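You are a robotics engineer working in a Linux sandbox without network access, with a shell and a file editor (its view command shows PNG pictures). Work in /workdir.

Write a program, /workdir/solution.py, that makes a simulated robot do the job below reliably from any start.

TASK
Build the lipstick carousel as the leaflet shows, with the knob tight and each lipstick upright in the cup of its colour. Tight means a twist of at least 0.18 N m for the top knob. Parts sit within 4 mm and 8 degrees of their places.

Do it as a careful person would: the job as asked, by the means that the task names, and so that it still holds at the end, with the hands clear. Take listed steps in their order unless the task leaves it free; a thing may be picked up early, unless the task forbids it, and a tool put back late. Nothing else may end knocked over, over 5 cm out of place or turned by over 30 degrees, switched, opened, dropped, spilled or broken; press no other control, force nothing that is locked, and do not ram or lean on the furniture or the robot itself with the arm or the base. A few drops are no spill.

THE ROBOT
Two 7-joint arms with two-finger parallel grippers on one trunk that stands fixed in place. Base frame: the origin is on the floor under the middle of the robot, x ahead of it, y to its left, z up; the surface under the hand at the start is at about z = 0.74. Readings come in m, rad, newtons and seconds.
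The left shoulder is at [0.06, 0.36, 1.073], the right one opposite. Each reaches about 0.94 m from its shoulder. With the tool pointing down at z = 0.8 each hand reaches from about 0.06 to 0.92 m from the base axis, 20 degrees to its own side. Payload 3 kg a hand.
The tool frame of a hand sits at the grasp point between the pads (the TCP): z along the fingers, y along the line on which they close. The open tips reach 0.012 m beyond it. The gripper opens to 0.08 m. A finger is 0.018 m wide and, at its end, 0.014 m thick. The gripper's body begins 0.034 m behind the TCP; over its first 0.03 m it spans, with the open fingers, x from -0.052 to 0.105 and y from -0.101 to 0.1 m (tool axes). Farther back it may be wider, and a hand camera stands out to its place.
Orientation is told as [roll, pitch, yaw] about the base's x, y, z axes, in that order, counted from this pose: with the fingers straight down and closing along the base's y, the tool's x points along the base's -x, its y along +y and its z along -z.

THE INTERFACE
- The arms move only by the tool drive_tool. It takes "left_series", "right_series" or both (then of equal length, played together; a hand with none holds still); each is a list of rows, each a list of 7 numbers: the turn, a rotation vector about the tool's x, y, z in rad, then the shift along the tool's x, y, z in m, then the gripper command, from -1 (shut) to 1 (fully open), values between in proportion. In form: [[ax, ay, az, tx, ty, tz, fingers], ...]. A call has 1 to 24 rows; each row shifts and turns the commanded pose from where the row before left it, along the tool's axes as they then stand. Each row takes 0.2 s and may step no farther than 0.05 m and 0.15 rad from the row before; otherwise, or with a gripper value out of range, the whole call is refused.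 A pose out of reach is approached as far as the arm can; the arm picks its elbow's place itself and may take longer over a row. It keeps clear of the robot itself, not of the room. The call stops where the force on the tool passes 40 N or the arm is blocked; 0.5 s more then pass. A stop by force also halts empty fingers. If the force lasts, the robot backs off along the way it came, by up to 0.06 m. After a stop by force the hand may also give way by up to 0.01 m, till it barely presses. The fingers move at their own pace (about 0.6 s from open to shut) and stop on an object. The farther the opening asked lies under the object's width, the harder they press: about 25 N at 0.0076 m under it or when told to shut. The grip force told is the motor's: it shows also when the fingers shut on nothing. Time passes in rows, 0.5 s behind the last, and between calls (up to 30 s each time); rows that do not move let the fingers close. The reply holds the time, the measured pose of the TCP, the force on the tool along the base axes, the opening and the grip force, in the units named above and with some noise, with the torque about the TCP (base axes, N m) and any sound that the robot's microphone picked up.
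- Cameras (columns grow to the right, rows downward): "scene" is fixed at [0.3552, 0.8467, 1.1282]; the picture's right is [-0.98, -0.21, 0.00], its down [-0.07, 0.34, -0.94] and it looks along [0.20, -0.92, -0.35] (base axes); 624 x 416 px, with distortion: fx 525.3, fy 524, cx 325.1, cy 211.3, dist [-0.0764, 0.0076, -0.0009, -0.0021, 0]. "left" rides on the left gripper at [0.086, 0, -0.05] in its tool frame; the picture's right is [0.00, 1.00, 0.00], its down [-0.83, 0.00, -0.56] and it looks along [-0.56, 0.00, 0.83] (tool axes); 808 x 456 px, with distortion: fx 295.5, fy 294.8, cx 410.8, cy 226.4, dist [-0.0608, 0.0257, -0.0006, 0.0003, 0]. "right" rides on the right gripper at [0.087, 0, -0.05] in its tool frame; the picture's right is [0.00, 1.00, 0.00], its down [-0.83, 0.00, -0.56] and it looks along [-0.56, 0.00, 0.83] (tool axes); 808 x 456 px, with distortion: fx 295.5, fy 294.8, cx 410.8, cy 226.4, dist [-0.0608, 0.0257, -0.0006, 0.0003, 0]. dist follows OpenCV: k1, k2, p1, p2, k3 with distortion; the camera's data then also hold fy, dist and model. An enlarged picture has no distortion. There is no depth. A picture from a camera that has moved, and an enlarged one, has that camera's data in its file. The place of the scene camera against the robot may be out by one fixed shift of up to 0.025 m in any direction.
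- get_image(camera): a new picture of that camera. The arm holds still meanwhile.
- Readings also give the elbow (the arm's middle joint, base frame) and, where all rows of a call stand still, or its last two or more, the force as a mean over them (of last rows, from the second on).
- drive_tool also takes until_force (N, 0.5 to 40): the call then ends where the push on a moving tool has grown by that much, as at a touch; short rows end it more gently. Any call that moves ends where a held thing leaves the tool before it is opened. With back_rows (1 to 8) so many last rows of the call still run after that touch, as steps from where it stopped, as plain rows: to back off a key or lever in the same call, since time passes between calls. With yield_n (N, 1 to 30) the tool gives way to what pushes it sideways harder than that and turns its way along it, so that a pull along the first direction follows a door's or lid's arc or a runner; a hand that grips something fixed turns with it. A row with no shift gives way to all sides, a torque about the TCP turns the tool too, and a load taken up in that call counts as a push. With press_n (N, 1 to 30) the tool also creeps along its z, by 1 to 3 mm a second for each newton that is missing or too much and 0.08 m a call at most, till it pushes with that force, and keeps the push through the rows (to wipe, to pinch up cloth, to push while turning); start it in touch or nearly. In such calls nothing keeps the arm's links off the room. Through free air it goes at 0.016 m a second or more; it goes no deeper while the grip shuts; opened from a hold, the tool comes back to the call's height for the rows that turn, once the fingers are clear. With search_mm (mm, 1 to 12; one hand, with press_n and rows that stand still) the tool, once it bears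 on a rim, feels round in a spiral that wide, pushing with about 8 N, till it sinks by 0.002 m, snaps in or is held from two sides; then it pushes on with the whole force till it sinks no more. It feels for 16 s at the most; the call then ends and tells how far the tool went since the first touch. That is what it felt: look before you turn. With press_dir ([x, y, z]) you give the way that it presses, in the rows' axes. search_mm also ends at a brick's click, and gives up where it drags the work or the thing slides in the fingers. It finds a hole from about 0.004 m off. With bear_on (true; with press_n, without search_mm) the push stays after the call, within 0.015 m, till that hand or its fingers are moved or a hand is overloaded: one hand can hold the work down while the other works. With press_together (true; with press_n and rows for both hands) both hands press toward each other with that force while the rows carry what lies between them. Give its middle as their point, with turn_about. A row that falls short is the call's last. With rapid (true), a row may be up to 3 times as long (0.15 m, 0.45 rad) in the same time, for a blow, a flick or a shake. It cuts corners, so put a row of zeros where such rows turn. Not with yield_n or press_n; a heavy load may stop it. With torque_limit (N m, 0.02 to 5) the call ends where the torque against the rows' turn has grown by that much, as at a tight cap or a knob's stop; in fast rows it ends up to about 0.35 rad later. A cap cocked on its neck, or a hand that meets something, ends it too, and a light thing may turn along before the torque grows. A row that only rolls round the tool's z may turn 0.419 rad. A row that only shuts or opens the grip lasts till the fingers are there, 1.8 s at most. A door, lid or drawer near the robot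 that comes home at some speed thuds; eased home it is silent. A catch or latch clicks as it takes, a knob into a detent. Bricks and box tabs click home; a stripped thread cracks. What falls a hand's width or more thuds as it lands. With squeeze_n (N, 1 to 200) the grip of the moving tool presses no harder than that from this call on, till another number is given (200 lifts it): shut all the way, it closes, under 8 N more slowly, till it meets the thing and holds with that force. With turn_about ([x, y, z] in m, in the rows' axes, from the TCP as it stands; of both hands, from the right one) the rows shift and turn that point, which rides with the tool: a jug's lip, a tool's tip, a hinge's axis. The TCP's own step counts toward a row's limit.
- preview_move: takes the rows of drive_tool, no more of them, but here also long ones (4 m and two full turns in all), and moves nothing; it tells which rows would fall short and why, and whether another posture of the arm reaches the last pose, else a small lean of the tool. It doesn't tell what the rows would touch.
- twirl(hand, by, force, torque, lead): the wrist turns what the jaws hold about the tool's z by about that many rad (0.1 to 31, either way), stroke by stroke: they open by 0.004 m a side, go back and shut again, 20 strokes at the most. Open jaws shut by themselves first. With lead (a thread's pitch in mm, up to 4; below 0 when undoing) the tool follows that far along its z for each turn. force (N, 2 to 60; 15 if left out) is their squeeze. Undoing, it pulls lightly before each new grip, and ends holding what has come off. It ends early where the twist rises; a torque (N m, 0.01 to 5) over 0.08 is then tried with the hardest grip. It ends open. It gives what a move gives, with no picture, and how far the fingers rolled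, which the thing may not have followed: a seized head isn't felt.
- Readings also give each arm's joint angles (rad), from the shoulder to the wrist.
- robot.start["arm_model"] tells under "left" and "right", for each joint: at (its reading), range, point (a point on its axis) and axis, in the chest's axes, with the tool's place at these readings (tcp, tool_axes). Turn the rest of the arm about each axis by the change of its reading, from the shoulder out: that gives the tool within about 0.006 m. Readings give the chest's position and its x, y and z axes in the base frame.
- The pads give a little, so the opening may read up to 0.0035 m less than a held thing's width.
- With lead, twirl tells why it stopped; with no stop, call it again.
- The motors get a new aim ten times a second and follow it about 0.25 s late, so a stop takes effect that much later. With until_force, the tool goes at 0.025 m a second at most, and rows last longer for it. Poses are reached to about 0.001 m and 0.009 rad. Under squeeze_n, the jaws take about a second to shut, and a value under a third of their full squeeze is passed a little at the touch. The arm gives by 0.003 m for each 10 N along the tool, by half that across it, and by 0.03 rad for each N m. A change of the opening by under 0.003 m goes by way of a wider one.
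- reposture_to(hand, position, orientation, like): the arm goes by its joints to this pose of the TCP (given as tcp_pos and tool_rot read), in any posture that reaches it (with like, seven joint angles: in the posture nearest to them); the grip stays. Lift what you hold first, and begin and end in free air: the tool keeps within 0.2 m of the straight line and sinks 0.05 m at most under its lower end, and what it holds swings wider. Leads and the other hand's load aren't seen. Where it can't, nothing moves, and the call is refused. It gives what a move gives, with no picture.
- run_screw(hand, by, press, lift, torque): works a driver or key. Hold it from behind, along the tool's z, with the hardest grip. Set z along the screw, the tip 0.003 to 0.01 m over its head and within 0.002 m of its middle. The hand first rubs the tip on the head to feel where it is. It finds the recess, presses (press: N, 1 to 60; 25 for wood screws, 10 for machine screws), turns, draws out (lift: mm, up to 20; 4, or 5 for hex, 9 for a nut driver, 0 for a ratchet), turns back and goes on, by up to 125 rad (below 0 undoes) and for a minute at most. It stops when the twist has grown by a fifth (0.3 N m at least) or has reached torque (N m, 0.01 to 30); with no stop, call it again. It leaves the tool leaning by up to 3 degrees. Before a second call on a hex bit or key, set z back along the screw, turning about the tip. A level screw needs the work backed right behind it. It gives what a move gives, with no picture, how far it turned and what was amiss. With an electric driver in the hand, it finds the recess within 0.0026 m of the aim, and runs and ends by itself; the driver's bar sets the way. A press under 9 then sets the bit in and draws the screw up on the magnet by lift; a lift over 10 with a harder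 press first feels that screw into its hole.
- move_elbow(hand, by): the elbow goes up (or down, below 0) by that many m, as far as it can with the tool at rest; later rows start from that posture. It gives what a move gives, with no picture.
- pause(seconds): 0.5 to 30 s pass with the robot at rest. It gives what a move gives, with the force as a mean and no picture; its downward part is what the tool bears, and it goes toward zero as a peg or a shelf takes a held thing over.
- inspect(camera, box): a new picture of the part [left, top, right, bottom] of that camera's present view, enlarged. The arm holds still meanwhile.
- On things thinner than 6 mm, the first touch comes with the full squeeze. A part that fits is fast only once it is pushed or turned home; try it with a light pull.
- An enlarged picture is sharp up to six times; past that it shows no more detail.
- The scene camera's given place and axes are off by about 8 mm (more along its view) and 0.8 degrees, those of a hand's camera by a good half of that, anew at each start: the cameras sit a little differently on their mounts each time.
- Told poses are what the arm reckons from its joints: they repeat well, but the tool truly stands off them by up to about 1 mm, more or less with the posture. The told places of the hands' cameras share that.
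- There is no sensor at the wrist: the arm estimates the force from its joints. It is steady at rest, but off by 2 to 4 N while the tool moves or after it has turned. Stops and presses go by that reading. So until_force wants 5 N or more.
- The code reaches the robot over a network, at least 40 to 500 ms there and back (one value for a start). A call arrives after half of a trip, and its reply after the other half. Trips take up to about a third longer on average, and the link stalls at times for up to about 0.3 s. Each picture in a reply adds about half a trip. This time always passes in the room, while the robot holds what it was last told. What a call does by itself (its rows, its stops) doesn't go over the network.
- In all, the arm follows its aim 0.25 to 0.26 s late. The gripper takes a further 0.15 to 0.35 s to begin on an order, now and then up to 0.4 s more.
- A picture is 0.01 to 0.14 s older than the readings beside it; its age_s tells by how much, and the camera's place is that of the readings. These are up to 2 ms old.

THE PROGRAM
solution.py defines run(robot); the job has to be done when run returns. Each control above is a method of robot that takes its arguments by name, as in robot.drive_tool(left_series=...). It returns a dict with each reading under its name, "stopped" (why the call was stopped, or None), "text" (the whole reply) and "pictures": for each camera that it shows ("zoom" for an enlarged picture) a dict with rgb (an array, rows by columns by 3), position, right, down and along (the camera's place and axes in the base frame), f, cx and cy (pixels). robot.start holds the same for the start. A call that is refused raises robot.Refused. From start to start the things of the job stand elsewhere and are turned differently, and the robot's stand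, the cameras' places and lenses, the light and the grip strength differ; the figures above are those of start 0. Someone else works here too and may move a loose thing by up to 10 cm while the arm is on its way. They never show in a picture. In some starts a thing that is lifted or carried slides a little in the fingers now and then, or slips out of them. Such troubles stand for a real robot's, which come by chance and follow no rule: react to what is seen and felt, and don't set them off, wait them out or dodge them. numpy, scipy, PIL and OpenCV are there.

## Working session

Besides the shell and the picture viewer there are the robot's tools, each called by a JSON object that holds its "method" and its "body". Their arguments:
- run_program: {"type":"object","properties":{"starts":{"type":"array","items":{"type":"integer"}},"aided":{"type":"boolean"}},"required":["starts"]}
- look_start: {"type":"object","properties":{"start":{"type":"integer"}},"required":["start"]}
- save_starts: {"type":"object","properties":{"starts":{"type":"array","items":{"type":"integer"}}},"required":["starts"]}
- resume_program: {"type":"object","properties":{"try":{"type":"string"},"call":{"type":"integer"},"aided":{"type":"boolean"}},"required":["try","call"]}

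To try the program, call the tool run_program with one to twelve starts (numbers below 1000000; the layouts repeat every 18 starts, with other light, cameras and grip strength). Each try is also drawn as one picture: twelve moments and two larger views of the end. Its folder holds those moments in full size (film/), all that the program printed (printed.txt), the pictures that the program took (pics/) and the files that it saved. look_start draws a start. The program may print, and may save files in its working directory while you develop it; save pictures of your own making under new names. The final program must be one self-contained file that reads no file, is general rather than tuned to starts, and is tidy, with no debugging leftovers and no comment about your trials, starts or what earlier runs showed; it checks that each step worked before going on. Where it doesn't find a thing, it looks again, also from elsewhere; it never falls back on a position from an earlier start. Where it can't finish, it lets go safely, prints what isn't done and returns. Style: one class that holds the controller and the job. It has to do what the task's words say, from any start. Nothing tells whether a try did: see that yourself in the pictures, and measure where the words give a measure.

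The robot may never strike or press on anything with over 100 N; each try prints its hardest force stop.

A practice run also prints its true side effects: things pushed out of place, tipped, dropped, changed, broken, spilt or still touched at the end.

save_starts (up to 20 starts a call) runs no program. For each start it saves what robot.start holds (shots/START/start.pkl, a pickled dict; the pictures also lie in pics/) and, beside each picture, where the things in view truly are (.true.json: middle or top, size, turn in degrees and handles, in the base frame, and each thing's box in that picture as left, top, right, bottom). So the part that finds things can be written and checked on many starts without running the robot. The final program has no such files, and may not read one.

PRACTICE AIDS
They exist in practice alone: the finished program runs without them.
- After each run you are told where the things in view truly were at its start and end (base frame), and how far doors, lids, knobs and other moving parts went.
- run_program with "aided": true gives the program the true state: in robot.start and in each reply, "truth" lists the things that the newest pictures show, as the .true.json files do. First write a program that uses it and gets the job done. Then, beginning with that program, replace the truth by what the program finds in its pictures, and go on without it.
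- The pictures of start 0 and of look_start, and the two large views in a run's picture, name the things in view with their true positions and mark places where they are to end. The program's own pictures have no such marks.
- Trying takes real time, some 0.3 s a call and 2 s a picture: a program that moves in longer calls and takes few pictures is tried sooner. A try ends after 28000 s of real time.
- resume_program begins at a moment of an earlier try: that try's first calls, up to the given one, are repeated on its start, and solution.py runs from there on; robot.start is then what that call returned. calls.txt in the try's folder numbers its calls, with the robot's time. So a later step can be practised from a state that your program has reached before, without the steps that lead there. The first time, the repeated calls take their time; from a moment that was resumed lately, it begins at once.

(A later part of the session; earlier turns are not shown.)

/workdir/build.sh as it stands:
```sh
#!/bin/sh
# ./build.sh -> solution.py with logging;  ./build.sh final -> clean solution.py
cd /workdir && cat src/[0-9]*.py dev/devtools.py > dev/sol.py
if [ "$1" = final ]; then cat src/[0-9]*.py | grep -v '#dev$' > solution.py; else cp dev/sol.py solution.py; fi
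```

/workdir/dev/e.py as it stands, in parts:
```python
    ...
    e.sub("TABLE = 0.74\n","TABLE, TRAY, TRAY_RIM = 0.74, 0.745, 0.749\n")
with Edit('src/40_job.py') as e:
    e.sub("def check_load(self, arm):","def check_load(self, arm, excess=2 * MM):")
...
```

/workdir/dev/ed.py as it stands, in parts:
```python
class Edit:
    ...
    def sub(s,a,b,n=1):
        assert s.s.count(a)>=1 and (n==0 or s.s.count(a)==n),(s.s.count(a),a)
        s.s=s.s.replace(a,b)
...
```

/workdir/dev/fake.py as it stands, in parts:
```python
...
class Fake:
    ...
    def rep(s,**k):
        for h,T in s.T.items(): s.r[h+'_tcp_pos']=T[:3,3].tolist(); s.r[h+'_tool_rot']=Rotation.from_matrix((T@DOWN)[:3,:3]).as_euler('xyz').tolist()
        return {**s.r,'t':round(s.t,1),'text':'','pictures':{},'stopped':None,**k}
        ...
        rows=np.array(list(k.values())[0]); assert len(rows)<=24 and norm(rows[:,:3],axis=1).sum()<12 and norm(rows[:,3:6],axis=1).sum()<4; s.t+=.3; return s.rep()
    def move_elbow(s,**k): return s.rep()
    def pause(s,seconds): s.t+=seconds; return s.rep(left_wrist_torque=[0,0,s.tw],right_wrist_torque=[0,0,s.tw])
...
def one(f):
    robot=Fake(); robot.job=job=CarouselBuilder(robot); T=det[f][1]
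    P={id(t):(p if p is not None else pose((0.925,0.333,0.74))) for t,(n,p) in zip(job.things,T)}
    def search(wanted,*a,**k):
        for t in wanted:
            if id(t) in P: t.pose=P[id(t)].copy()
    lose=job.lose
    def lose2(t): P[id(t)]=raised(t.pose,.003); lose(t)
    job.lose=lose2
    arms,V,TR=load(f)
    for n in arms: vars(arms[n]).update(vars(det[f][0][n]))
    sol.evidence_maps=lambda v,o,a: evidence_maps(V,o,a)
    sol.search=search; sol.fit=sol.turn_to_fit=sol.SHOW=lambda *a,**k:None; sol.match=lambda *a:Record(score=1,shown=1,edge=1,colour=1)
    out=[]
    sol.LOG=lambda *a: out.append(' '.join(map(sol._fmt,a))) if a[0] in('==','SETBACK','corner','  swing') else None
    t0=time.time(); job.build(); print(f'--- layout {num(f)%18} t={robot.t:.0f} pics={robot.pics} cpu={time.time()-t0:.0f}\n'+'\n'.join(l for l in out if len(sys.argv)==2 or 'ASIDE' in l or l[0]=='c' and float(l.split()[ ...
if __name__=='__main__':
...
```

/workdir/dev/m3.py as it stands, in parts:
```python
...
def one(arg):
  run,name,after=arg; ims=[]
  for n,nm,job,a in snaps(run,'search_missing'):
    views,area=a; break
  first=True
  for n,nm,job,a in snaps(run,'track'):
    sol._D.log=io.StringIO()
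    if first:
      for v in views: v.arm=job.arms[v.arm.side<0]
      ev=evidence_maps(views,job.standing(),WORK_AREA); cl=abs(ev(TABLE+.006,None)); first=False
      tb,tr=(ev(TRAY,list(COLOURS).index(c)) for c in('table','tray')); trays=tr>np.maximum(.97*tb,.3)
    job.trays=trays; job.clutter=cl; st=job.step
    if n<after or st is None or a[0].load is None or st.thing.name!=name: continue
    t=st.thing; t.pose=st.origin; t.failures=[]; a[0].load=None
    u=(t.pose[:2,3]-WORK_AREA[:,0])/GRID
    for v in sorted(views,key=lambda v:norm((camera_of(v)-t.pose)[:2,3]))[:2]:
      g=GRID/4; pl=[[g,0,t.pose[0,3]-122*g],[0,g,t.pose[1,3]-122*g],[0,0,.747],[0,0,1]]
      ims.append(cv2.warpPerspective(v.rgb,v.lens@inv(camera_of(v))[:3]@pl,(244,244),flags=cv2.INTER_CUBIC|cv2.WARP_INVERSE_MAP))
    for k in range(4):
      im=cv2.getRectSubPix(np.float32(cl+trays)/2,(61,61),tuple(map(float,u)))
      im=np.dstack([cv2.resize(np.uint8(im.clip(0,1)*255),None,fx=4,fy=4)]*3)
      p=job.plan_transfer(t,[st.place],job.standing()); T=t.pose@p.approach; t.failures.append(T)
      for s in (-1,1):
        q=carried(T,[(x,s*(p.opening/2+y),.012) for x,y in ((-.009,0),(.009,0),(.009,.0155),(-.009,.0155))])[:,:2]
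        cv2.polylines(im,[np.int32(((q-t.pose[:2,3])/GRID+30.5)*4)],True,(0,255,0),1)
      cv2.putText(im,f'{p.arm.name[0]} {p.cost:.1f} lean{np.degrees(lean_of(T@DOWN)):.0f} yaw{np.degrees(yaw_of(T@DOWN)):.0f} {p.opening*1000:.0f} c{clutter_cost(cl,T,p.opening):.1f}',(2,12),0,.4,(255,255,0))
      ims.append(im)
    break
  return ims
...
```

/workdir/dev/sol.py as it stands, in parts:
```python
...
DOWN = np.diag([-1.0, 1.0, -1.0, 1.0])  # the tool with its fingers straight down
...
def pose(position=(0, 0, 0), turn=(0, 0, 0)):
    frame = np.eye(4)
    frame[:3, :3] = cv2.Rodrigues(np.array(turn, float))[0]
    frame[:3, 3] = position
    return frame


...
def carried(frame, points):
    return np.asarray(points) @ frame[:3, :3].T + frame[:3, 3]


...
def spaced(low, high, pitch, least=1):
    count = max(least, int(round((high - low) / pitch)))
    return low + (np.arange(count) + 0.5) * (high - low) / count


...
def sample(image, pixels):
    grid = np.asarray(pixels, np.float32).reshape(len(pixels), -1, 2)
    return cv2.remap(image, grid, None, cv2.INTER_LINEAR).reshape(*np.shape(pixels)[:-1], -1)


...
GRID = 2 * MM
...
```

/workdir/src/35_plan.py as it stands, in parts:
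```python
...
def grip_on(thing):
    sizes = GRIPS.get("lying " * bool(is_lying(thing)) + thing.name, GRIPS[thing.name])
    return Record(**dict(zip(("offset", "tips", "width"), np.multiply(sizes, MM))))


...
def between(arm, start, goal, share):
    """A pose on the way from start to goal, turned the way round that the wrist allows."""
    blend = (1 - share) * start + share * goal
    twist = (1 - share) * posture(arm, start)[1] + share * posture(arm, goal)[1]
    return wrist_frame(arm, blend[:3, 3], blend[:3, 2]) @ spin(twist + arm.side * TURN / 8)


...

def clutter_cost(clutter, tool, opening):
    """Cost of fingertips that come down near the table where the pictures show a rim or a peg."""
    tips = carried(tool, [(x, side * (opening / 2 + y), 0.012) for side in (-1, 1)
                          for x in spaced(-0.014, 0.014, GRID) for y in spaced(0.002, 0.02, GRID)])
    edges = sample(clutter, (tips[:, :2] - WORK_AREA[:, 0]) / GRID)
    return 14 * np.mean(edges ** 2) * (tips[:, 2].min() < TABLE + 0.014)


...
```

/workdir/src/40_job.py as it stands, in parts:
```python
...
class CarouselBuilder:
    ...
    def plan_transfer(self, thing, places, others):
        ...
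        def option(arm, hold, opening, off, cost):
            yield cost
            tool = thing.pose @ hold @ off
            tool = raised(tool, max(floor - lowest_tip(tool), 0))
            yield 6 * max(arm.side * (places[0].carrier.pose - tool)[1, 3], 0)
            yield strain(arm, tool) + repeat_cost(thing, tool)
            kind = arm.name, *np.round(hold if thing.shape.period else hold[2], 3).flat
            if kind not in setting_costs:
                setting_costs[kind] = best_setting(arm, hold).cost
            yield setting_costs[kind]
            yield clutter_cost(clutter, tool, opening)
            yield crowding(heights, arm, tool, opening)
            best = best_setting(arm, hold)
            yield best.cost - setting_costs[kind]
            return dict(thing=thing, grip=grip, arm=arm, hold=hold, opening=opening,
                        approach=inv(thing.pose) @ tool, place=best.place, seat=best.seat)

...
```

View /workdir/my/a.png

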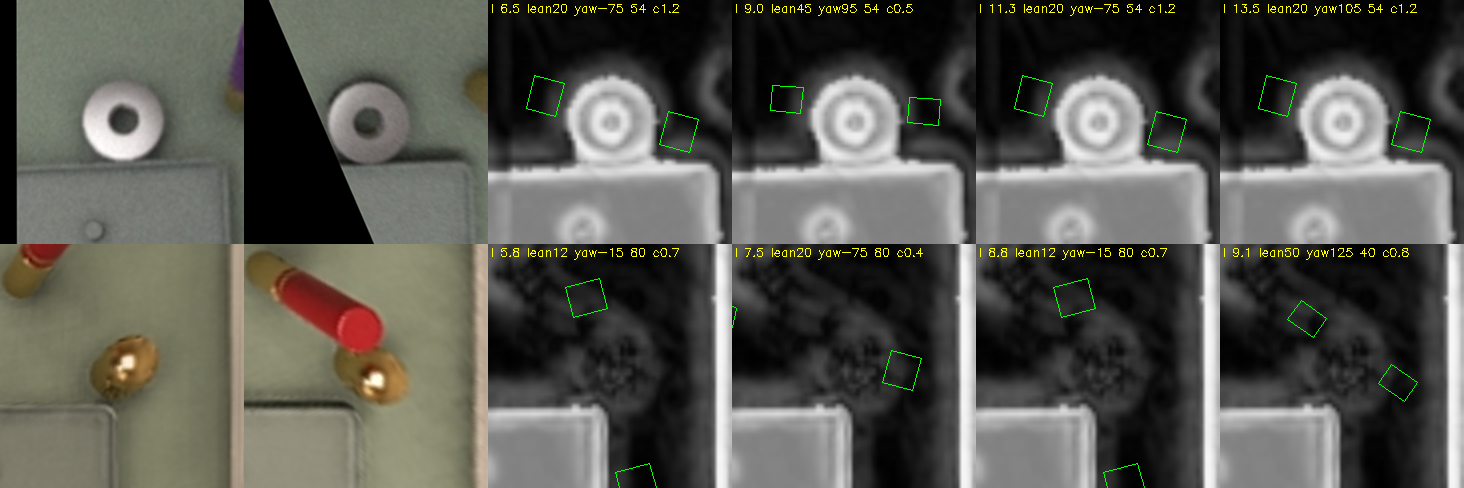

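```bash
cd /workdir/dev && python - <<'E'
from ed import Edit
with Edit('src/35_plan.py') as e:
    e.between('''def clutter_cost(''','''    edges = sample(clutter''','''def clutter_cost(clutter, thing, tool, opening):
    """Cost of fingertips that shut near the table where the pictures show a rim or a peg."""
    middle, gap = carried(inv(tool) @ thing.pose, thing.shape.middle)[1], grip_on(thing).width / 2
    tips = carried(tool, [(x, y, 0.012) for x in spaced(-0.014, 0.014, GRID)
                          for y in spaced(-opening / 2 - 0.02, opening / 2 + 0.02, GRID)
                          if abs(y - middle) > gap + 0.008])
''')
with Edit('src/40_job.py') as e:
    e.sub('''clutter_cost(clutter, tool, opening)''','''clutter_cost(clutter, thing, tool, opening)''')
with Edit('dev/m3.py') as e:
    e.sub('clutter_cost(cl,T','clutter_cost(cl,t,T')
with Edit('dev/fake.py') as e:
    e.sub("    def move_elbow","    def reposture_to(s,**k): json.dumps(k); s.T[k['hand']]=pose(k['position'])@DOWN; return s.rep()\n    def move_elbow")
    e.sub("""l[0]=='=' and float(l.split('t ')[-1].split()[0])>6 or 'SETB' in l or 'swing' in l""","""l[0]=='=' and float(l.split('t ')[-1].split()[0])>4.5 or 'SETB' in l""")
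E
cd .. && ./build.sh && python dev/m3.py && time python dev/fake.py 2>&1 | sed 's/  */ /g' | grep -v "The carousel is built"
```

```text
--- layout 1 t=594 pics=125 cpu=25
== bearing 40 right 4.7 0.0536 (0.6033 0.2763) [ 0. 0. 60.] 
== sleeve 236.2 right 4.7 0.0376 (0.5314 -0.69) [ 0. 0. 120.] 
== bearing 263.5 left 5.3 0.0536 (0.6856 0.7131) [ 6. 0. -85.] 
--- layout 0 t=628 pics=130 cpu=40
corner knob 6.098
corner washer 9.922
== washer 40 left 5.8 0.0436 (0.6641 -0.8066) [ 12. 0. -25.] (ASIDE [0.4950 0.3950 0.7400] 0)
--- layout 3 t=583 pics=125 cpu=22
== knob 339.2 left 5.7 0.04 (0.7126 0.2702) [ 20. 0. -50.] 
--- layout 4 t=602 pics=125 cpu=24
== bearing 40 left 4.8 0.0536 (0.6049 -0.6047) [ 0. 0. -30.] 
== sleeve 231.1 left 5.2 0.0376 (0.3132 -1.399) [ 0. 0. 25.] 
== bearing 262.3 left 6 0.0536 (0.6927 0.8344) [ 12. 0. -90.] 
--- layout 2 t=665 pics=135 cpu=74
corner bearing 9.918
== bearing 40 left 4.5 0.0536 (0.3295 0.8659) [ 0. 0. -135.] (ASIDE [0.5450 0.5750 0.7400] 0)
corner knob inf
== knob 80.9 left 3.9 0.04 (0.4989 -1.822) [ 6. 0. 40.] (ASIDE [0.6750 0.5550 0.7400] 0)
corner washer 7.148
corner bearing 6.747
== sleeve 302.9 left 5.6 0.0376 (0.2436 -0.675) [12. 0. 0.] 
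== bearing 333.3 left 6.7 0.0536 (0.4133 0.5504) [ 20. 0. -75.] 
--- layout 5 t=613 pics=125 cpu=35
== bearing 40 left 4.9 0.0536 (0.456 0.4691) [ 0. 0. -105.] 
== sleeve 231.1 left 11.1 0.0376 (0.7112 -2.464) [ 55. 0. 130.] 
== knob 359.6 left 7.3 0.04 (0.5666 -2.541) [ 50. 0. 125.] 
--- layout 6 t=584 pics=125 cpu=33
== bearing 40 left 5.7 0.0536 (0.3213 -1.277) [ 0. 0. -10.] 
== bearing 260.9 right 4.8 0.0536 (0.3882 0.2958) [ 0. 0. 60.] 
--- layout 7 t=592 pics=125 cpu=24
== sleeve 229.9 left 5.7 0.0376 (0.5389 -0.722) [ 0. 0. -10.] 
--- layout 7 t=591 pics=125 cpu=22
== sleeve 230.1 left 4.8 0.0376 (0.5407 -0.721) [ 0. 0. -10.] 
--- layout 8 t=595 pics=125 cpu=38
corner knob 8.241
corner sleeve 6.344
== bearing 40 left 4.7 0.0536 (0.4689 -0.9993) [ 0. 0. -40.] 
== sleeve 231.7 right 5.5 0.0376 (0.3953 -2.083) [ 0. 0. -170.] 
== bearing 264.2 left 4.6 0.0536 (0.6442 0.3531) [ 0. 0. -80.] 
--- layout 9 t=619 pics=125 cpu=33
== bearing 40 right 7.2 0.0536 (0.7046 -2.188) [ 6. 0. -165.] 
== sleeve 249.4 left 4.9 0.0376 (0.482 0.1572) [ 6. 0. -80.] 
== bearing 277.4 right 4.6 0.0536 (0.6796 0.5886) [ 0. 0. 45.] 
== washer 332.7 left 11.2 0.0436 (0.7093 -2.731) [ 50. 0. 135.] 
--- layout 10 t=589 pics=125 cpu=18

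--- layout 11 t=634 pics=130 cpu=39
corner washer inf
== washer 40 left 4.7 0.0436 (0.6558 -0.9075) [ 6. 0. -15.] (ASIDE [0.5550 0.5350 0.7400] 0)
--- layout 12 t=580 pics=125 cpu=29
== bearing 40 left 5 0.0536 (0.6475 -1.087) [ 6. 0. -5.] 
--- layout 13 t=592 pics=125 cpu=22
corner sleeve 6.036
== sleeve 233.4 left 6.4 0.0376 (0.5857 0.0118) [ 20. 0. -50.] 
--- layout 14 t=588 pics=125 cpu=24
== bearing 40 left 4.6 0.0536 (0.691 -0.2138) [ 6. 0. -35.] 
== bearing 260.1 right 5.8 0.0536 (0.5035 1.924) [ 0. 0. -25.] 
--- layout 15 t=603 pics=125 cpu=21
== bearing 40 left 4.7 0.0536 (0.5081 -0.8966) [ 0. 0. -30.] 
== sleeve 235.9 left 4.9 0.0376 (0.5546 0.6041) [ 0. 0. -95.] 
== brown lipstick 559.9 right 5.2 0.0325 (0.2453 0.573) [ 20. 0. -15.] 
--- layout 16 t=585 pics=125 cpu=19

--- layout 17 t=591 pics=125 cpu=22
== bearing 40 left 4.7 0.0536 (0.4367 -2.168) [ 0. 0. 45.] 
real	4m53.233s
user	9m21.449s
sys	0m2.856s
```

View /workdir/my/a.png

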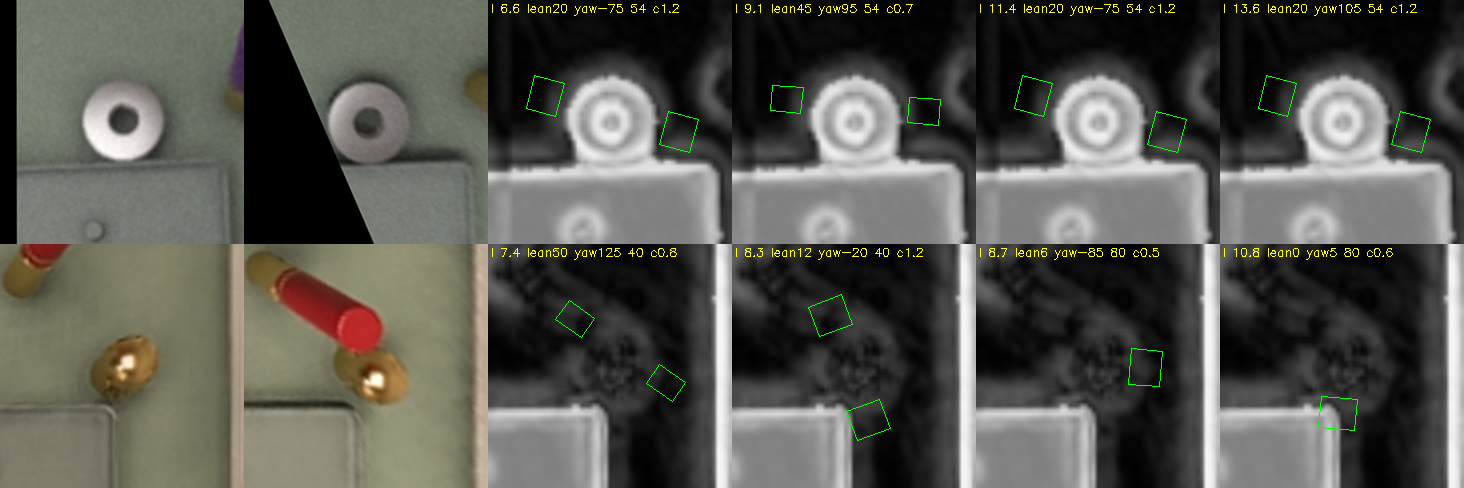

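```bash
cd /workdir && ./build.sh && mkdir -p dev/src_v7 && cp src/*.py dev/src_v7/
```

```text
(no output)
```

{"method": "run_program", "body": {"starts": [252,253,254,256,257,259,260,261,263,265,267]}}

```text
start 252: the program ran to its end; ended at 888 s after 481 calls; force stops 0; side effects: none; picture: runs/028_start252/film.png
truly, at the start (base frame, m): carousel base middle [0.641, -0.056, 0.822], turned -89.0 degrees; divider middle [0.543, -0.38, 0.766], turned -90.0 degrees; divider middle [0.581, -0.38, 0.766], turned -90.0 degrees; divider middle [0.619, -0.38, 0.766], turned -90.0 degrees; divider middle [0.657, -0.38, 0.766], turned -90.0 degrees; new red lipstick middle [0.689, -0.237, 0.781], turned 163.0 degrees; new orange lipstick middle [0.658, -0.484, 0.776], turned -57.0 degrees; new beige lipstick middle [0.725, -0.48, 0.776], turned 178.0 degrees; new pink lipstick middle [0.481, -0.275, 0.776], turned 79.0 degrees; new purple lipstick middle [0.754, -0.086, 0.776], turned -95.0 degrees; new brown lipstick middle [0.572, -0.469, 0.776], turned -8.0 degrees; thrust bearing middle [0.505, 0.031, 0.744], turned 25.0 degrees; large pink turntable middle [0.621, 0.268, 0.768], turned -92.0 degrees; spacer sleeve middle [0.614, 0.397, 0.751], turned 169.0 degrees; thrust bearing middle [0.483, -0.101, 0.744], turned -105.0 degrees; small cream turntable middle [0.583, -0.258, 0.766], turned -70.0 degrees
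truly, at the end (base frame, m): carousel base middle [0.642, -0.055, 0.822], turned -89.0 degrees; divider middle [0.608, -0.087, 0.791], turned -138.0 degrees; divider middle [0.612, -0.021, 0.791], turned -48.0 degrees; divider middle [0.675, -0.09, 0.791], turned -47.0 degrees; divider middle [0.678, -0.023, 0.791], turned 42.0 degrees; new red lipstick middle [0.672, -0.086, 0.883], turned -153.0 degrees; new orange lipstick middle [0.684, -0.044, 0.883], turned -47.0 degrees; new beige lipstick middle [0.654, -0.014, 0.883], turned -117.0 degrees; new pink lipstick middle [0.612, -0.025, 0.883], turned 8.0 degrees; new purple lipstick middle [0.601, -0.066, 0.883], turned 165.0 degrees; new brown lipstick middle [0.631, -0.096, 0.883], turned 7.0 degrees; large pink turntable middle [0.643, -0.055, 0.789], turned 132.0 degrees; spacer sleeve middle [0.642, -0.056, 0.823], turned 178.0 degrees; small cream turntable middle [0.642, -0.055, 0.864], turned -46.0 degrees; black collar middle [0.642, -0.056, 0.891], turned -34.0 degrees; top knob middle [0.642, -0.055, 0.906], turned -173.0 degrees
The carousel is built; the knob took a twist of 0.28 N m.

start 253: the program ran to its end; ended at 1015 s after 567 calls; force stops 0; side effects: none; picture: runs/028_start253/film.png
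truly, at the start (base frame, m): carousel base middle [0.493, 0.13, 0.822], turned -142.0 degrees; divider middle [0.493, -0.28, 0.766], turned -90.0 degrees; divider middle [0.531, -0.28, 0.766], turned -90.0 degrees; divider middle [0.569, -0.28, 0.766], turned -90.0 degrees; divider middle [0.607, -0.28, 0.766], turned -90.0 degrees; new red lipstick middle [0.516, -0.377, 0.776], turned 51.0 degrees; new orange lipstick middle [0.664, -0.395, 0.776], turned -129.0 degrees; new beige lipstick middle [0.711, 0.003, 0.776], turned 69.0 degrees; new pink lipstick middle [0.741, -0.211, 0.776], turned -180.0 degrees; new purple lipstick middle [0.723, -0.13, 0.776], turned 126.0 degrees; new brown lipstick middle [0.56, -0.056, 0.776], turned 52.0 degrees; thrust bearing middle [0.646, -0.011, 0.744], turned 68.0 degrees; large pink turntable middle [0.556, 0.391, 0.768], turned -90.0 degrees; spacer sleeve middle [0.556, -0.007, 0.751], turned -44.0 degrees; thrust bearing middle [0.826, 0.338, 0.744], turned 73.0 degrees; small cream turntable middle [0.533, -0.158, 0.766], turned -70.0 degrees
truly, at the end (base frame, m): carousel base middle [0.496, 0.129, 0.822], turned -142.0 degrees; divider middle [0.462, 0.099, 0.791], turned -139.0 degrees; divider middle [0.466, 0.165, 0.791], turned 131.0 degrees; divider middle [0.532, 0.16, 0.791], turned 41.0 degrees; divider middle [0.527, 0.094, 0.791], turned -49.0 degrees; new red lipstick middle [0.527, 0.1, 0.883], turned 112.0 degrees; new orange lipstick middle [0.537, 0.141, 0.883], turned -123.0 degrees; new beige lipstick middle [0.507, 0.171, 0.883], turned 125.0 degrees; new pink lipstick middle [0.465, 0.158, 0.883], turned 111.0 degrees; new purple lipstick middle [0.455, 0.117, 0.883], turned 117.0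 degrees; new brown lipstick middle [0.486, 0.088, 0.883], turned 28.0 degrees; large pink turntable middle [0.496, 0.129, 0.789], turned 131.0 degrees; spacer sleeve middle [0.496, 0.129, 0.823], turned -115.0 degrees; small cream turntable middle [0.496, 0.129, 0.864], turned -44.0 degrees; black collar middle [0.496, 0.129, 0.891], turned 154.0 degrees; top knob middle [0.496, 0.129, 0.906], turned 5.0 degrees
Setback: the bearing does not sit in the fingers
Setback: the large turntable does not go into its place
The carousel is built; the knob took a twist of 0.34 N m.

start 254: the program ran to its end; ended at 1097 s after 528 calls; force stops 0; side effects: none; picture: runs/028_start254/film.png
truly, at the start (base frame, m): carousel base middle [0.468, 0.11, 0.822], turned 83.0 degrees; divider middle [0.393, -0.23, 0.766], turned -90.0 degrees; divider middle [0.431, -0.23, 0.766], turned -90.0 degrees; divider middle [0.469, -0.23, 0.766], turned -90.0 degrees; divider middle [0.507, -0.23, 0.766], turned -90.0 degrees; new red lipstick middle [0.32, -0.307, 0.776], turned 102.0 degrees; new orange lipstick middle [0.389, 0.24, 0.776], turned -22.0 degrees; new beige lipstick middle [0.542, -0.354, 0.776], turned -119.0 degrees; new pink lipstick middle [0.622, 0.012, 0.776], turned -98.0 degrees; new purple lipstick middle [0.617, 0.239, 0.776], turned 80.0 degrees; new brown lipstick middle [0.368, 0.035, 0.776], turned -108.0 degrees; thrust bearing middle [0.557, 0.254, 0.744], turned -99.0 degrees; large pink turntable middle [0.466, 0.428, 0.768], turned -92.0 degrees; spacer sleeve middle [0.327, 0.396, 0.751], turned -55.0 degrees; thrust bearing middle [0.364, 0.102, 0.744], turned 90.0 degrees; small cream turntable middle [0.468, -0.113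, 0.766], turned -101.0 degrees
truly, at the end (base frame, m): carousel base middle [0.468, 0.117, 0.822], turned 72.0 degrees; divider middle [0.506, 0.147, 0.791], turned 37.0 degrees; divider middle [0.431, 0.09, 0.791], turned -143.0 degrees; divider middle [0.496, 0.081, 0.791], turned -53.0 degrees; divider middle [0.439, 0.156, 0.791], turned 126.0 degrees; new red lipstick middle [0.432, 0.093, 0.883], turned 112.0 degrees; new orange lipstick middle [0.471, 0.074, 0.883], turned -13.0 degrees; new beige lipstick middle [0.506, 0.098, 0.883], turned -160.0 degrees; new pink lipstick middle [0.503, 0.141, 0.883], turned -73.0 degrees; new purple lipstick middle [0.464, 0.159, 0.883], turned 50.0 degrees; new brown lipstick middle [0.429, 0.136, 0.883], turned -148.0 degrees; large pink turntable middle [0.468, 0.117, 0.789], turned -53.0 degrees; spacer sleeve middle [0.468, 0.117, 0.823], turned -113.0 degrees; small cream turntable middle [0.468, 0.117, 0.864], turned -145.0 degrees; black collar middle [0.468, 0.116, 0.891], turned -36.0 degrees; top knob middle [0.468, 0.117, 0.906], turned 32.0 degrees
The carousel is built; the knob took a twist of 0.39 N m.

start 256: the program ran to its end; ended at 1004 s after 461 calls; force stops 0; side effects: none; picture: runs/028_start256/film.png
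truly, at the start (base frame, m): carousel base middle [0.509, 0.062, 0.822], turned -98.0 degrees; divider middle [0.493, -0.28, 0.766], turned -90.0 degrees; divider middle [0.531, -0.28, 0.766], turned -90.0 degrees; divider middle [0.569, -0.28, 0.766], turned -90.0 degrees; divider middle [0.607, -0.28, 0.766], turned -90.0 degrees; new red lipstick middle [0.44, -0.396, 0.776], turned 156.0 degrees; new orange lipstick middle [0.683, 0.197, 0.776], turned -87.0 degrees; new beige lipstick middle [0.838, -0.343, 0.776], turned -39.0 degrees; new pink lipstick middle [0.819, -0.191, 0.776], turned 119.0 degrees; new purple lipstick middle [0.647, 0.133, 0.776], turned 99.0 degrees; new brown lipstick middle [0.599, -0.041, 0.776], turned 63.0 degrees; thrust bearing middle [0.831, 0.331, 0.744], turned -43.0 degrees; large pink turntable middle [0.581, 0.353, 0.768], turned 17.0 degrees; spacer sleeve middle [0.436, 0.294, 0.751], turned -173.0 degrees; thrust bearing middle [0.702, 0.131, 0.744], turned -10.0 degrees; small cream turntable middle [0.567, -0.166, 0.766], turned -95.0 degrees
truly, at the end (base frame, m): carousel base middle [0.51, 0.063, 0.822], turned -96.0 degrees; divider middle [0.546, 0.035, 0.791], turned -40.0 degrees; divider middle [0.481, 0.028, 0.791], turned -130.0 degrees; divider middle [0.473, 0.094, 0.791], turned 140.0 degrees; divider middle [0.54, 0.101, 0.791], turned 50.0 degrees; new red lipstick middle [0.482, 0.032, 0.883], turned 169.0 degrees; new orange lipstick middle [0.523, 0.023, 0.883], turned -86.0 degrees; new beige lipstick middle [0.552, 0.055, 0.883], turned -67.0 degrees; new pink lipstick middle [0.539, 0.095, 0.883], turned 156.0 degrees; new purple lipstick middle [0.497, 0.104, 0.883], turned 156.0 degrees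; new brown lipstick middle [0.468, 0.073, 0.883], turned 11.0 degrees; large pink turntable middle [0.51, 0.064, 0.789], turned 140.0 degrees; spacer sleeve middle [0.51, 0.063, 0.823], turned 138.0 degrees; small cream turntable middle [0.51, 0.064, 0.864], turned -132.0 degrees; black collar middle [0.51, 0.063, 0.891], turned -11.0 degrees; top knob middle [0.51, 0.063, 0.906], turned -164.0 degrees
The carousel is built; the knob took a twist of 0.36 N m.

start 257: the program ran to its end; ended at 985 s after 464 calls; force stops 0; side effects: none; picture: runs/028_start257/film.png
truly, at the start (base frame, m): carousel base middle [0.661, 0.035, 0.822], turned -86.0 degrees; divider middle [0.55, -0.267, 0.766], turned -101.0 degrees; divider middle [0.587, -0.274, 0.766], turned -101.0 degrees; divider middle [0.624, -0.282, 0.766], turned -101.0 degrees; divider middle [0.662, -0.289, 0.766], turned -101.0 degrees; new red lipstick middle [0.709, 0.165, 0.776], turned 37.0 degrees; new orange lipstick middle [0.485, -0.231, 0.776], turned -96.0 degrees; new beige lipstick middle [0.537, 0.015, 0.776], turned -171.0 degrees; new pink lipstick middle [0.575, -0.393, 0.776], turned -177.0 degrees; new purple lipstick middle [0.47, -0.162, 0.776], turned 48.0 degrees; new brown lipstick middle [0.479, -0.007, 0.776], turned 97.0 degrees; thrust bearing middle [0.505, 0.07, 0.744], turned 153.0 degrees; large pink turntable middle [0.605, 0.382, 0.768], turned -90.0 degrees; spacer sleeve middle [0.925, 0.333, 0.751], turned -156.0 degrees; thrust bearing middle [0.633, 0.177, 0.744], turned 5.0 degrees; small cream turntable middle [0.612, -0.155, 0.766], turned -81.0 degrees
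truly, at the end (base frame, m): carousel base middle [0.668, 0.033, 0.822], turned -93.0 degrees; divider middle [0.706, 0.058, 0.791], turned 35.0 degrees; divider middle [0.642, 0.07, 0.791], turned 125.0 degrees; divider middle [0.694, -0.005, 0.791], turned -55.0 degrees; divider middle [0.63, 0.006, 0.791], turned -145.0 degrees; new red lipstick middle [0.633, 0.007, 0.883], turned -11.0 degrees; new orange lipstick middle [0.673, -0.01, 0.883], turned -38.0 degrees; new beige lipstick middle [0.707, 0.016, 0.883], turned 161.0 degrees; new pink lipstick middle [0.701, 0.058, 0.883], turned -156.0 degrees; new purple lipstick middle [0.663, 0.076, 0.883], turned 95.0 degrees; new brown lipstick middle [0.628, 0.05, 0.883], turned 50.0 degrees; large pink turntable middle [0.668, 0.032, 0.789], turned 35.0 degrees; spacer sleeve middle [0.668, 0.032, 0.823], turned -29.0 degrees; small cream turntable middle [0.668, 0.033, 0.864], turned -143.0 degrees; black collar middle [0.668, 0.033, 0.891], turned -78.0 degrees; top knob middle [0.668, 0.033, 0.906], turned -97.0 degrees
The carousel is built; the knob took a twist of 0.38 N m.

start 259: the program ran to its end; ended at 979 s after 455 calls; force stops 0; side effects: none; picture: runs/028_start259/film.png
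truly, at the start (base frame, m): carousel base middle [0.545, 0.075, 0.822], turned 67.0 degrees; divider middle [0.45, -0.237, 0.766], turned -86.0 degrees; divider middle [0.488, -0.235, 0.766], turned -86.0 degrees; divider middle [0.526, -0.232, 0.766], turned -86.0 degrees; divider middle [0.564, -0.23, 0.766], turned -86.0 degrees; new red lipstick middle [0.604, -0.264, 0.781], turned 94.0 degrees; new orange lipstick middle [0.535, -0.344, 0.776], turned -78.0 degrees; new beige lipstick middle [0.612, -0.354, 0.776], turned -117.0 degrees; new pink lipstick middle [0.434, 0.085, 0.776], turned -97.0 degrees; new purple lipstick middle [0.66, 0.088, 0.776], turned 160.0 degrees; new brown lipstick middle [0.748, -0.181, 0.776], turned -33.0 degrees; thrust bearing middle [0.371, 0.372, 0.744], turned 152.0 degrees; large pink turntable middle [0.505, 0.43, 0.768], turned -90.0 degrees; spacer sleeve middle [0.673, 0.291, 0.751], turned -173.0 degrees; thrust bearing middle [0.386, 0.178, 0.744], turned -8.0 degrees; small cream turntable middle [0.48, -0.128, 0.766], turned -83.0 degrees
truly, at the end (base frame, m): carousel base middle [0.546, 0.075, 0.822], turned 68.0 degrees; divider middle [0.511, 0.105, 0.791], turned 140.0 degrees; divider middle [0.516, 0.04, 0.791], turned 50.0 degrees; divider middle [0.576, 0.111, 0.791], turned -130.0 degrees; divider middle [0.581, 0.046, 0.791], turned 140.0 degrees; new red lipstick middle [0.515, 0.045, 0.883], turned 94.0 degrees; new orange lipstick middle [0.557, 0.034, 0.883], turned 1.0 degrees; new beige lipstick middle [0.587, 0.064, 0.883], turned -148.0 degrees; new pink lipstick middle [0.577, 0.105, 0.883], turned -42.0 degrees; new purple lipstick middle [0.535, 0.116, 0.883], turned -112.0 degrees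; new brown lipstick middle [0.504, 0.087, 0.883], turned 31.0 degrees; large pink turntable middle [0.546, 0.076, 0.789], turned -40.0 degrees; spacer sleeve middle [0.546, 0.075, 0.823], turned 141.0 degrees; small cream turntable middle [0.546, 0.075, 0.864], turned -136.0 degrees; black collar middle [0.546, 0.076, 0.891], turned -175.0 degrees; top knob middle [0.546, 0.075, 0.906], turned 132.0 degrees
The carousel is built; the knob took a twist of 0.36 N m.

start 260: the program ran to its end; ended at 915 s after 493 calls; force stops 1, the hardest at 40 N; side effects: none; picture: runs/028_start260/film.png
truly, at the start (base frame, m): carousel base middle [0.586, -0.082, 0.822], turned 87.0 degrees; divider middle [0.443, -0.43, 0.766], turned -90.0 degrees; divider middle [0.481, -0.43, 0.766], turned -90.0 degrees; divider middle [0.519, -0.43, 0.766], turned -90.0 degrees; divider middle [0.557, -0.43, 0.766], turned -90.0 degrees; new red lipstick middle [0.386, -0.452, 0.776], turned -134.0 degrees; new orange lipstick middle [0.402, -0.541, 0.776], turned 155.0 degrees; new beige lipstick middle [0.673, -0.277, 0.776], turned 90.0 degrees; new pink lipstick middle [0.553, -0.512, 0.776], turned -147.0 degrees; new purple lipstick middle [0.362, -0.311, 0.776], turned 26.0 degrees; new brown lipstick middle [0.406, -0.124, 0.776], turned 154.0 degrees; thrust bearing middle [0.392, -0.068, 0.744], turned -114.0 degrees; large pink turntable middle [0.493, 0.281, 0.768], turned -98.0 degrees; spacer sleeve middle [0.482, -0.155, 0.751], turned -25.0 degrees; thrust bearing middle [0.758, 0.177, 0.744], turned 140.0 degrees; small cream turntable middle [0.483, -0.308, 0.766], turned -70.0 degrees
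truly, at the end (base frame, m): carousel base middle [0.589, -0.083, 0.822], turned 88.0 degrees; divider middle [0.622, -0.118, 0.791], turned 134.0 degrees; divider middle [0.554, -0.116, 0.791], turned 43.0 degrees; divider middle [0.623, -0.051, 0.791], turned -137.0 degrees; divider middle [0.558, -0.05, 0.791], turned 133.0 degrees; new red lipstick middle [0.619, -0.114, 0.883], turned -60.0 degrees; new orange lipstick middle [0.63, -0.072, 0.883], turned 179.0 degrees; new beige lipstick middle [0.6, -0.041, 0.883], turned 149.0 degrees; new pink lipstick middle [0.559, -0.053, 0.883], turned 168.0 degrees; new purple lipstick middle [0.547, -0.095, 0.883], turned 61.0 degrees; new brown lipstick middle [0.578, -0.125, 0.883], turned 144.0 degrees; thrust bearing middle [0.589, -0.083, 0.762], turned -164.0 degrees; large pink turntable middle [0.589, -0.083, 0.789], turned 133.0 degrees; spacer sleeve middle [0.589, -0.084, 0.823], turned -171.0 degrees; thrust bearing middle [0.589, -0.083, 0.839], turned 126.0 degrees; small cream turntable middle [0.589, -0.083, 0.864], turned -45.0 degrees
The carousel is built; the knob took a twist of 0.36 N m.

start 261: the program ran to its end; ended at 1108 s after 483 calls; force stops 0; side effects: none; picture: runs/028_start261/film.png
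truly, at the start (base frame, m): carousel base middle [0.569, -0.022, 0.822], turned 163.0 degrees; divider middle [0.599, -0.407, 0.766], turned -90.0 degrees; divider middle [0.637, -0.406, 0.766], turned -90.0 degrees; divider middle [0.675, -0.406, 0.766], turned -90.0 degrees; divider middle [0.713, -0.406, 0.766], turned -90.0 degrees; new red lipstick middle [0.821, -0.144, 0.776], turned 168.0 degrees; new orange lipstick middle [0.59, -0.13, 0.776], turned -174.0 degrees; new beige lipstick middle [0.533, -0.374, 0.776], turned 133.0 degrees; new pink lipstick middle [0.699, -0.111, 0.776], turned -3.0 degrees; new purple lipstick middle [0.755, -0.098, 0.776], turned 107.0 degrees; new brown lipstick middle [0.689, -0.04, 0.776], turned 75.0 degrees; thrust bearing middle [0.69, 0.061, 0.744], turned -28.0 degrees; large pink turntable middle [0.656, 0.29, 0.768], turned -91.0 degrees; spacer sleeve middle [0.558, 0.086, 0.751], turned 94.0 degrees; thrust bearing middle [0.791, -0.031, 0.744], turned -67.0 degrees; small cream turntable middle [0.638, -0.284, 0.766], turned -70.0 degrees
truly, at the end (base frame, m): carousel base middle [0.571, -0.02, 0.822], turned 162.0 degrees; divider middle [0.536, 0.012, 0.791], turned 137.0 degrees; divider middle [0.539, -0.054, 0.791], turned -132.0 degrees; divider middle [0.603, 0.016, 0.791], turned -133.0 degrees; divider middle [0.605, -0.05, 0.791], turned -43.0 degrees; new red lipstick middle [0.601, -0.05, 0.883], turned -122.0 degrees; new orange lipstick middle [0.611, -0.008, 0.883], turned 162.0 degrees; new beige lipstick middle [0.58, 0.021, 0.883], turned -177.0 degrees; new pink lipstick middle [0.539, 0.009, 0.883], turned -118.0 degrees; new purple lipstick middle [0.529, -0.032, 0.883], turned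 88.0 degrees; new brown lipstick middle [0.56, -0.062, 0.883], turned -39.0 degrees; thrust bearing middle [0.57, -0.021, 0.839], turned -43.0 degrees; large pink turntable middle [0.571, -0.019, 0.789], turned -43.0 degrees; spacer sleeve middle [0.571, -0.021, 0.823], turned 107.0 degrees; small cream turntable middle [0.57, -0.021, 0.864], turned -44.0 degrees; black collar middle [0.571, -0.021, 0.891], turned -148.0 degrees
Setback: the bearing does not sit in the fingers
The carousel is built; the knob took a twist of 0.47 N m.

start 263: the program ran to its end; ended at 543 s after 263 calls; force stops 0; side effects: none; picture: runs/028_start263/film.png
truly, at the start (base frame, m): carousel base middle [0.603, 0.084, 0.822], turned 80.0 degrees; divider middle [0.505, -0.275, 0.766], turned -89.0 degrees; divider middle [0.543, -0.274, 0.766], turned -89.0 degrees; divider middle [0.581, -0.273, 0.766], turned -89.0 degrees; divider middle [0.619, -0.272, 0.766], turned -89.0 degrees; new red lipstick middle [0.445, 0.024, 0.776], turned -114.0 degrees; new orange lipstick middle [0.485, 0.076, 0.776], turned -61.0 degrees; new beige lipstick middle [0.592, -0.363, 0.776], turned 82.0 degrees; new pink lipstick middle [0.543, -0.371, 0.776], turned -96.0 degrees; new purple lipstick middle [0.676, 0.197, 0.776], turned -80.0 degrees; new brown lipstick middle [0.698, -0.05, 0.776], turned 18.0 degrees; thrust bearing middle [0.758, 0.427, 0.744], turned 61.0 degrees; large pink turntable middle [0.502, 0.379, 0.768], turned -87.0 degrees; spacer sleeve middle [0.472, 0.147, 0.751], turned -95.0 degrees; thrust bearing middle [0.499, -0.032, 0.744], turned 37.0 degrees; small cream turntable middle [0.543, -0.152, 0.766], turned -69.0 degrees
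truly, at the end (base frame, m): carousel base middle [0.603, 0.085, 0.822], turned 80.0 degrees; divider middle [0.638, 0.055, 0.791], turned -42.0 degrees; divider middle [0.634, 0.121, 0.791], turned 48.0 degrees; divider middle [0.567, 0.117, 0.791], turned 138.0 degrees; divider middle [0.74, -0.369, 0.742], turned -38.0 degrees; new red lipstick middle [0.445, 0.024, 0.776], turned -114.0 degrees; new orange lipstick middle [0.485, 0.076, 0.776], turned -61.0 degrees; new beige lipstick middle [0.592, -0.363, 0.776], turned 82.0 degrees; new pink lipstick middle [0.543, -0.371, 0.776], turned -96.0 degrees; new purple lipstick middle [0.676, 0.197, 0.776], turned -80.0 degrees; new brown lipstick middle [0.698, -0.05, 0.776], turned 18.0 degrees; large pink turntable middle [0.603, 0.085, 0.789], turned -42.0 degrees; spacer sleeve middle [0.472, 0.147, 0.751], turned -95.0 degrees; thrust bearing middle [0.499, -0.032, 0.744], turned 37.0 degrees; small cream turntable middle [0.543, -0.152, 0.766], turned -69.0 degrees; black collar middle [0.555, 0.533, 0.744], turned 0.0 degrees
Setback: the divider does not go into its place
Setback: there is no way to grip the divider
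Setback: there is no way to grip the divider
Setback: there is no way to grip the divider
Setback: there is no way to grip the divider
Setback: there is no way to grip the divider
Setback: there is no way to grip the divider
Not done: divider, sleeve, bearing, small turntable, washer, knob, red lipstick, orange lipstick, beige lipstick, pink lipstick, purple lipstick, brown lipstick, tightening the knob

start 265: the program ran to its end; ended at 974 s after 485 calls; force stops 0; side effects: none; picture: runs/028_start265/film.png
truly, at the start (base frame, m): carousel base middle [0.672, 0.044, 0.822], turned -83.0 degrees; divider middle [0.543, -0.28, 0.766], turned -90.0 degrees; divider middle [0.581, -0.28, 0.766], turned -90.0 degrees; divider middle [0.619, -0.28, 0.766], turned -90.0 degrees; divider middle [0.657, -0.28, 0.766], turned -90.0 degrees; new red lipstick middle [0.738, -0.405, 0.776], turned 117.0 degrees; new orange lipstick middle [0.513, 0.157, 0.776], turned 23.0 degrees; new beige lipstick middle [0.771, -0.055, 0.776], turned -136.0 degrees; new pink lipstick middle [0.66, -0.414, 0.776], turned -99.0 degrees; new purple lipstick middle [0.682, -0.168, 0.781], turned 45.0 degrees; new brown lipstick middle [0.542, -0.042, 0.776], turned -121.0 degrees; thrust bearing middle [0.802, 0.522, 0.744], turned -45.0 degrees; large pink turntable middle [0.615, 0.375, 0.768], turned -90.0 degrees; spacer sleeve middle [0.751, 0.205, 0.751], turned -110.0 degrees; thrust bearing middle [0.523, 0.077, 0.744], turned 35.0 degrees; small cream turntable middle [0.583, -0.158, 0.766], turned -70.0 degrees
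truly, at the end (base frame, m): carousel base middle [0.673, 0.044, 0.822], turned -84.0 degrees; divider middle [0.705, 0.079, 0.791], turned 47.0 degrees; divider middle [0.707, 0.014, 0.791], turned -43.0 degrees; divider middle [0.638, 0.077, 0.791], turned 137.0 degrees; divider middle [0.641, 0.01, 0.791], turned -133.0 degrees; new red lipstick middle [0.642, 0.014, 0.883], turned 132.0 degrees; new orange lipstick middle [0.683, 0.003, 0.883], turned 37.0 degrees; new beige lipstick middle [0.714, 0.033, 0.883], turned -116.0 degrees; new pink lipstick middle [0.703, 0.075, 0.883], turned -74.0 degrees; new purple lipstick middle [0.662, 0.086, 0.883], turned 114.0 degrees; new brown lipstick middle [0.631, 0.056, 0.883], turned -162.0 degrees; large pink turntable middle [0.673, 0.044, 0.789], turned -43.0 degrees; spacer sleeve middle [0.672, 0.044, 0.823], turned -94.0 degrees; small cream turntable middle [0.673, 0.044, 0.864], turned -136.0 degrees; black collar middle [0.673, 0.045, 0.891], turned -10.0 degrees; top knob middle [0.673, 0.044, 0.906], turned -137.0 degrees
Setback: the fingers do not get down beside the washer
The carousel is built; the knob took a twist of 0.32 N m.

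start 267: the program ran to its end; ended at 1969 s after 901 calls; force stops 0; side effects: none; picture: runs/028_start267/film.png
truly, at the start (base frame, m): carousel base middle [0.292, -0.098, 0.822], turned -106.0 degrees; divider middle [0.343, -0.38, 0.766], turned -90.0 degrees; divider middle [0.381, -0.38, 0.766], turned -90.0 degrees; divider middle [0.419, -0.38, 0.766], turned -90.0 degrees; divider middle [0.457, -0.38, 0.766], turned -90.0 degrees; new red lipstick middle [0.288, -0.398, 0.776], turned 72.0 degrees; new orange lipstick middle [0.524, -0.113, 0.776], turned 162.0 degrees; new beige lipstick middle [0.481, -0.135, 0.776], turned 107.0 degrees; new pink lipstick middle [0.436, -0.16, 0.776], turned 110.0 degrees; new purple lipstick middle [0.622, -0.409, 0.776], turned 154.0 degrees; new brown lipstick middle [0.281, -0.49, 0.776], turned 88.0 degrees; thrust bearing middle [0.297, 0.086, 0.744], turned 67.0 degrees; large pink turntable middle [0.422, 0.302, 0.768], turned -87.0 degrees; spacer sleeve middle [0.671, 0.194, 0.751], turned 177.0 degrees; thrust bearing middle [0.531, 0.015, 0.744], turned 136.0 degrees; small cream turntable middle [0.378, -0.49, 0.761], turned 6.0 degrees
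truly, at the end (base frame, m): carousel base middle [0.292, -0.098, 0.822], turned -106.0 degrees; divider middle [0.546, -0.527, 0.761], turned 52.0 degrees; divider middle [0.326, -0.131, 0.791], turned 136.0 degrees; divider middle [0.259, -0.065, 0.791], turned 135.0 degrees; divider middle [0.325, -0.064, 0.791], turned 46.0 degrees; new red lipstick middle [0.288, -0.398, 0.776], turned 72.0 degrees; new orange lipstick middle [0.524, -0.113, 0.776], turned 162.0 degrees; new beige lipstick middle [0.481, -0.135, 0.776], turned 107.0 degrees; new pink lipstick middle [0.436, -0.16, 0.776], turned 110.0 degrees; new purple lipstick middle [0.622, -0.409, 0.776], turned 154.0 degrees; new brown lipstick middle [0.281, -0.49, 0.776], turned 88.0 degrees; thrust bearing middle [0.291, -0.098, 0.762], turned 66.0 degrees; large pink turntable middle [0.292, -0.098, 0.789], turned -45.0 degrees; spacer sleeve middle [0.671, 0.194, 0.751], turned 177.0 degrees; thrust bearing middle [0.531, 0.015, 0.744], turned 136.0 degrees; small cream turntable middle [0.378, -0.49, 0.761], turned 6.0 degrees
Setback: there is no way to put the divider in its place
Setback: there is no way to put the divider in its place
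Setback: there is no way to put the divider in its place
Setback: there is no way to put the divider in its place
Setback: there is no way to put the divider in its place
Setback: there is no way to put the divider in its place
Not done: divider, sleeve, bearing, small turntable, washer, knob, red lipstick, orange lipstick, beige lipstick, pink lipstick, purple lipstick, brown lipstick, tightening the knob
```

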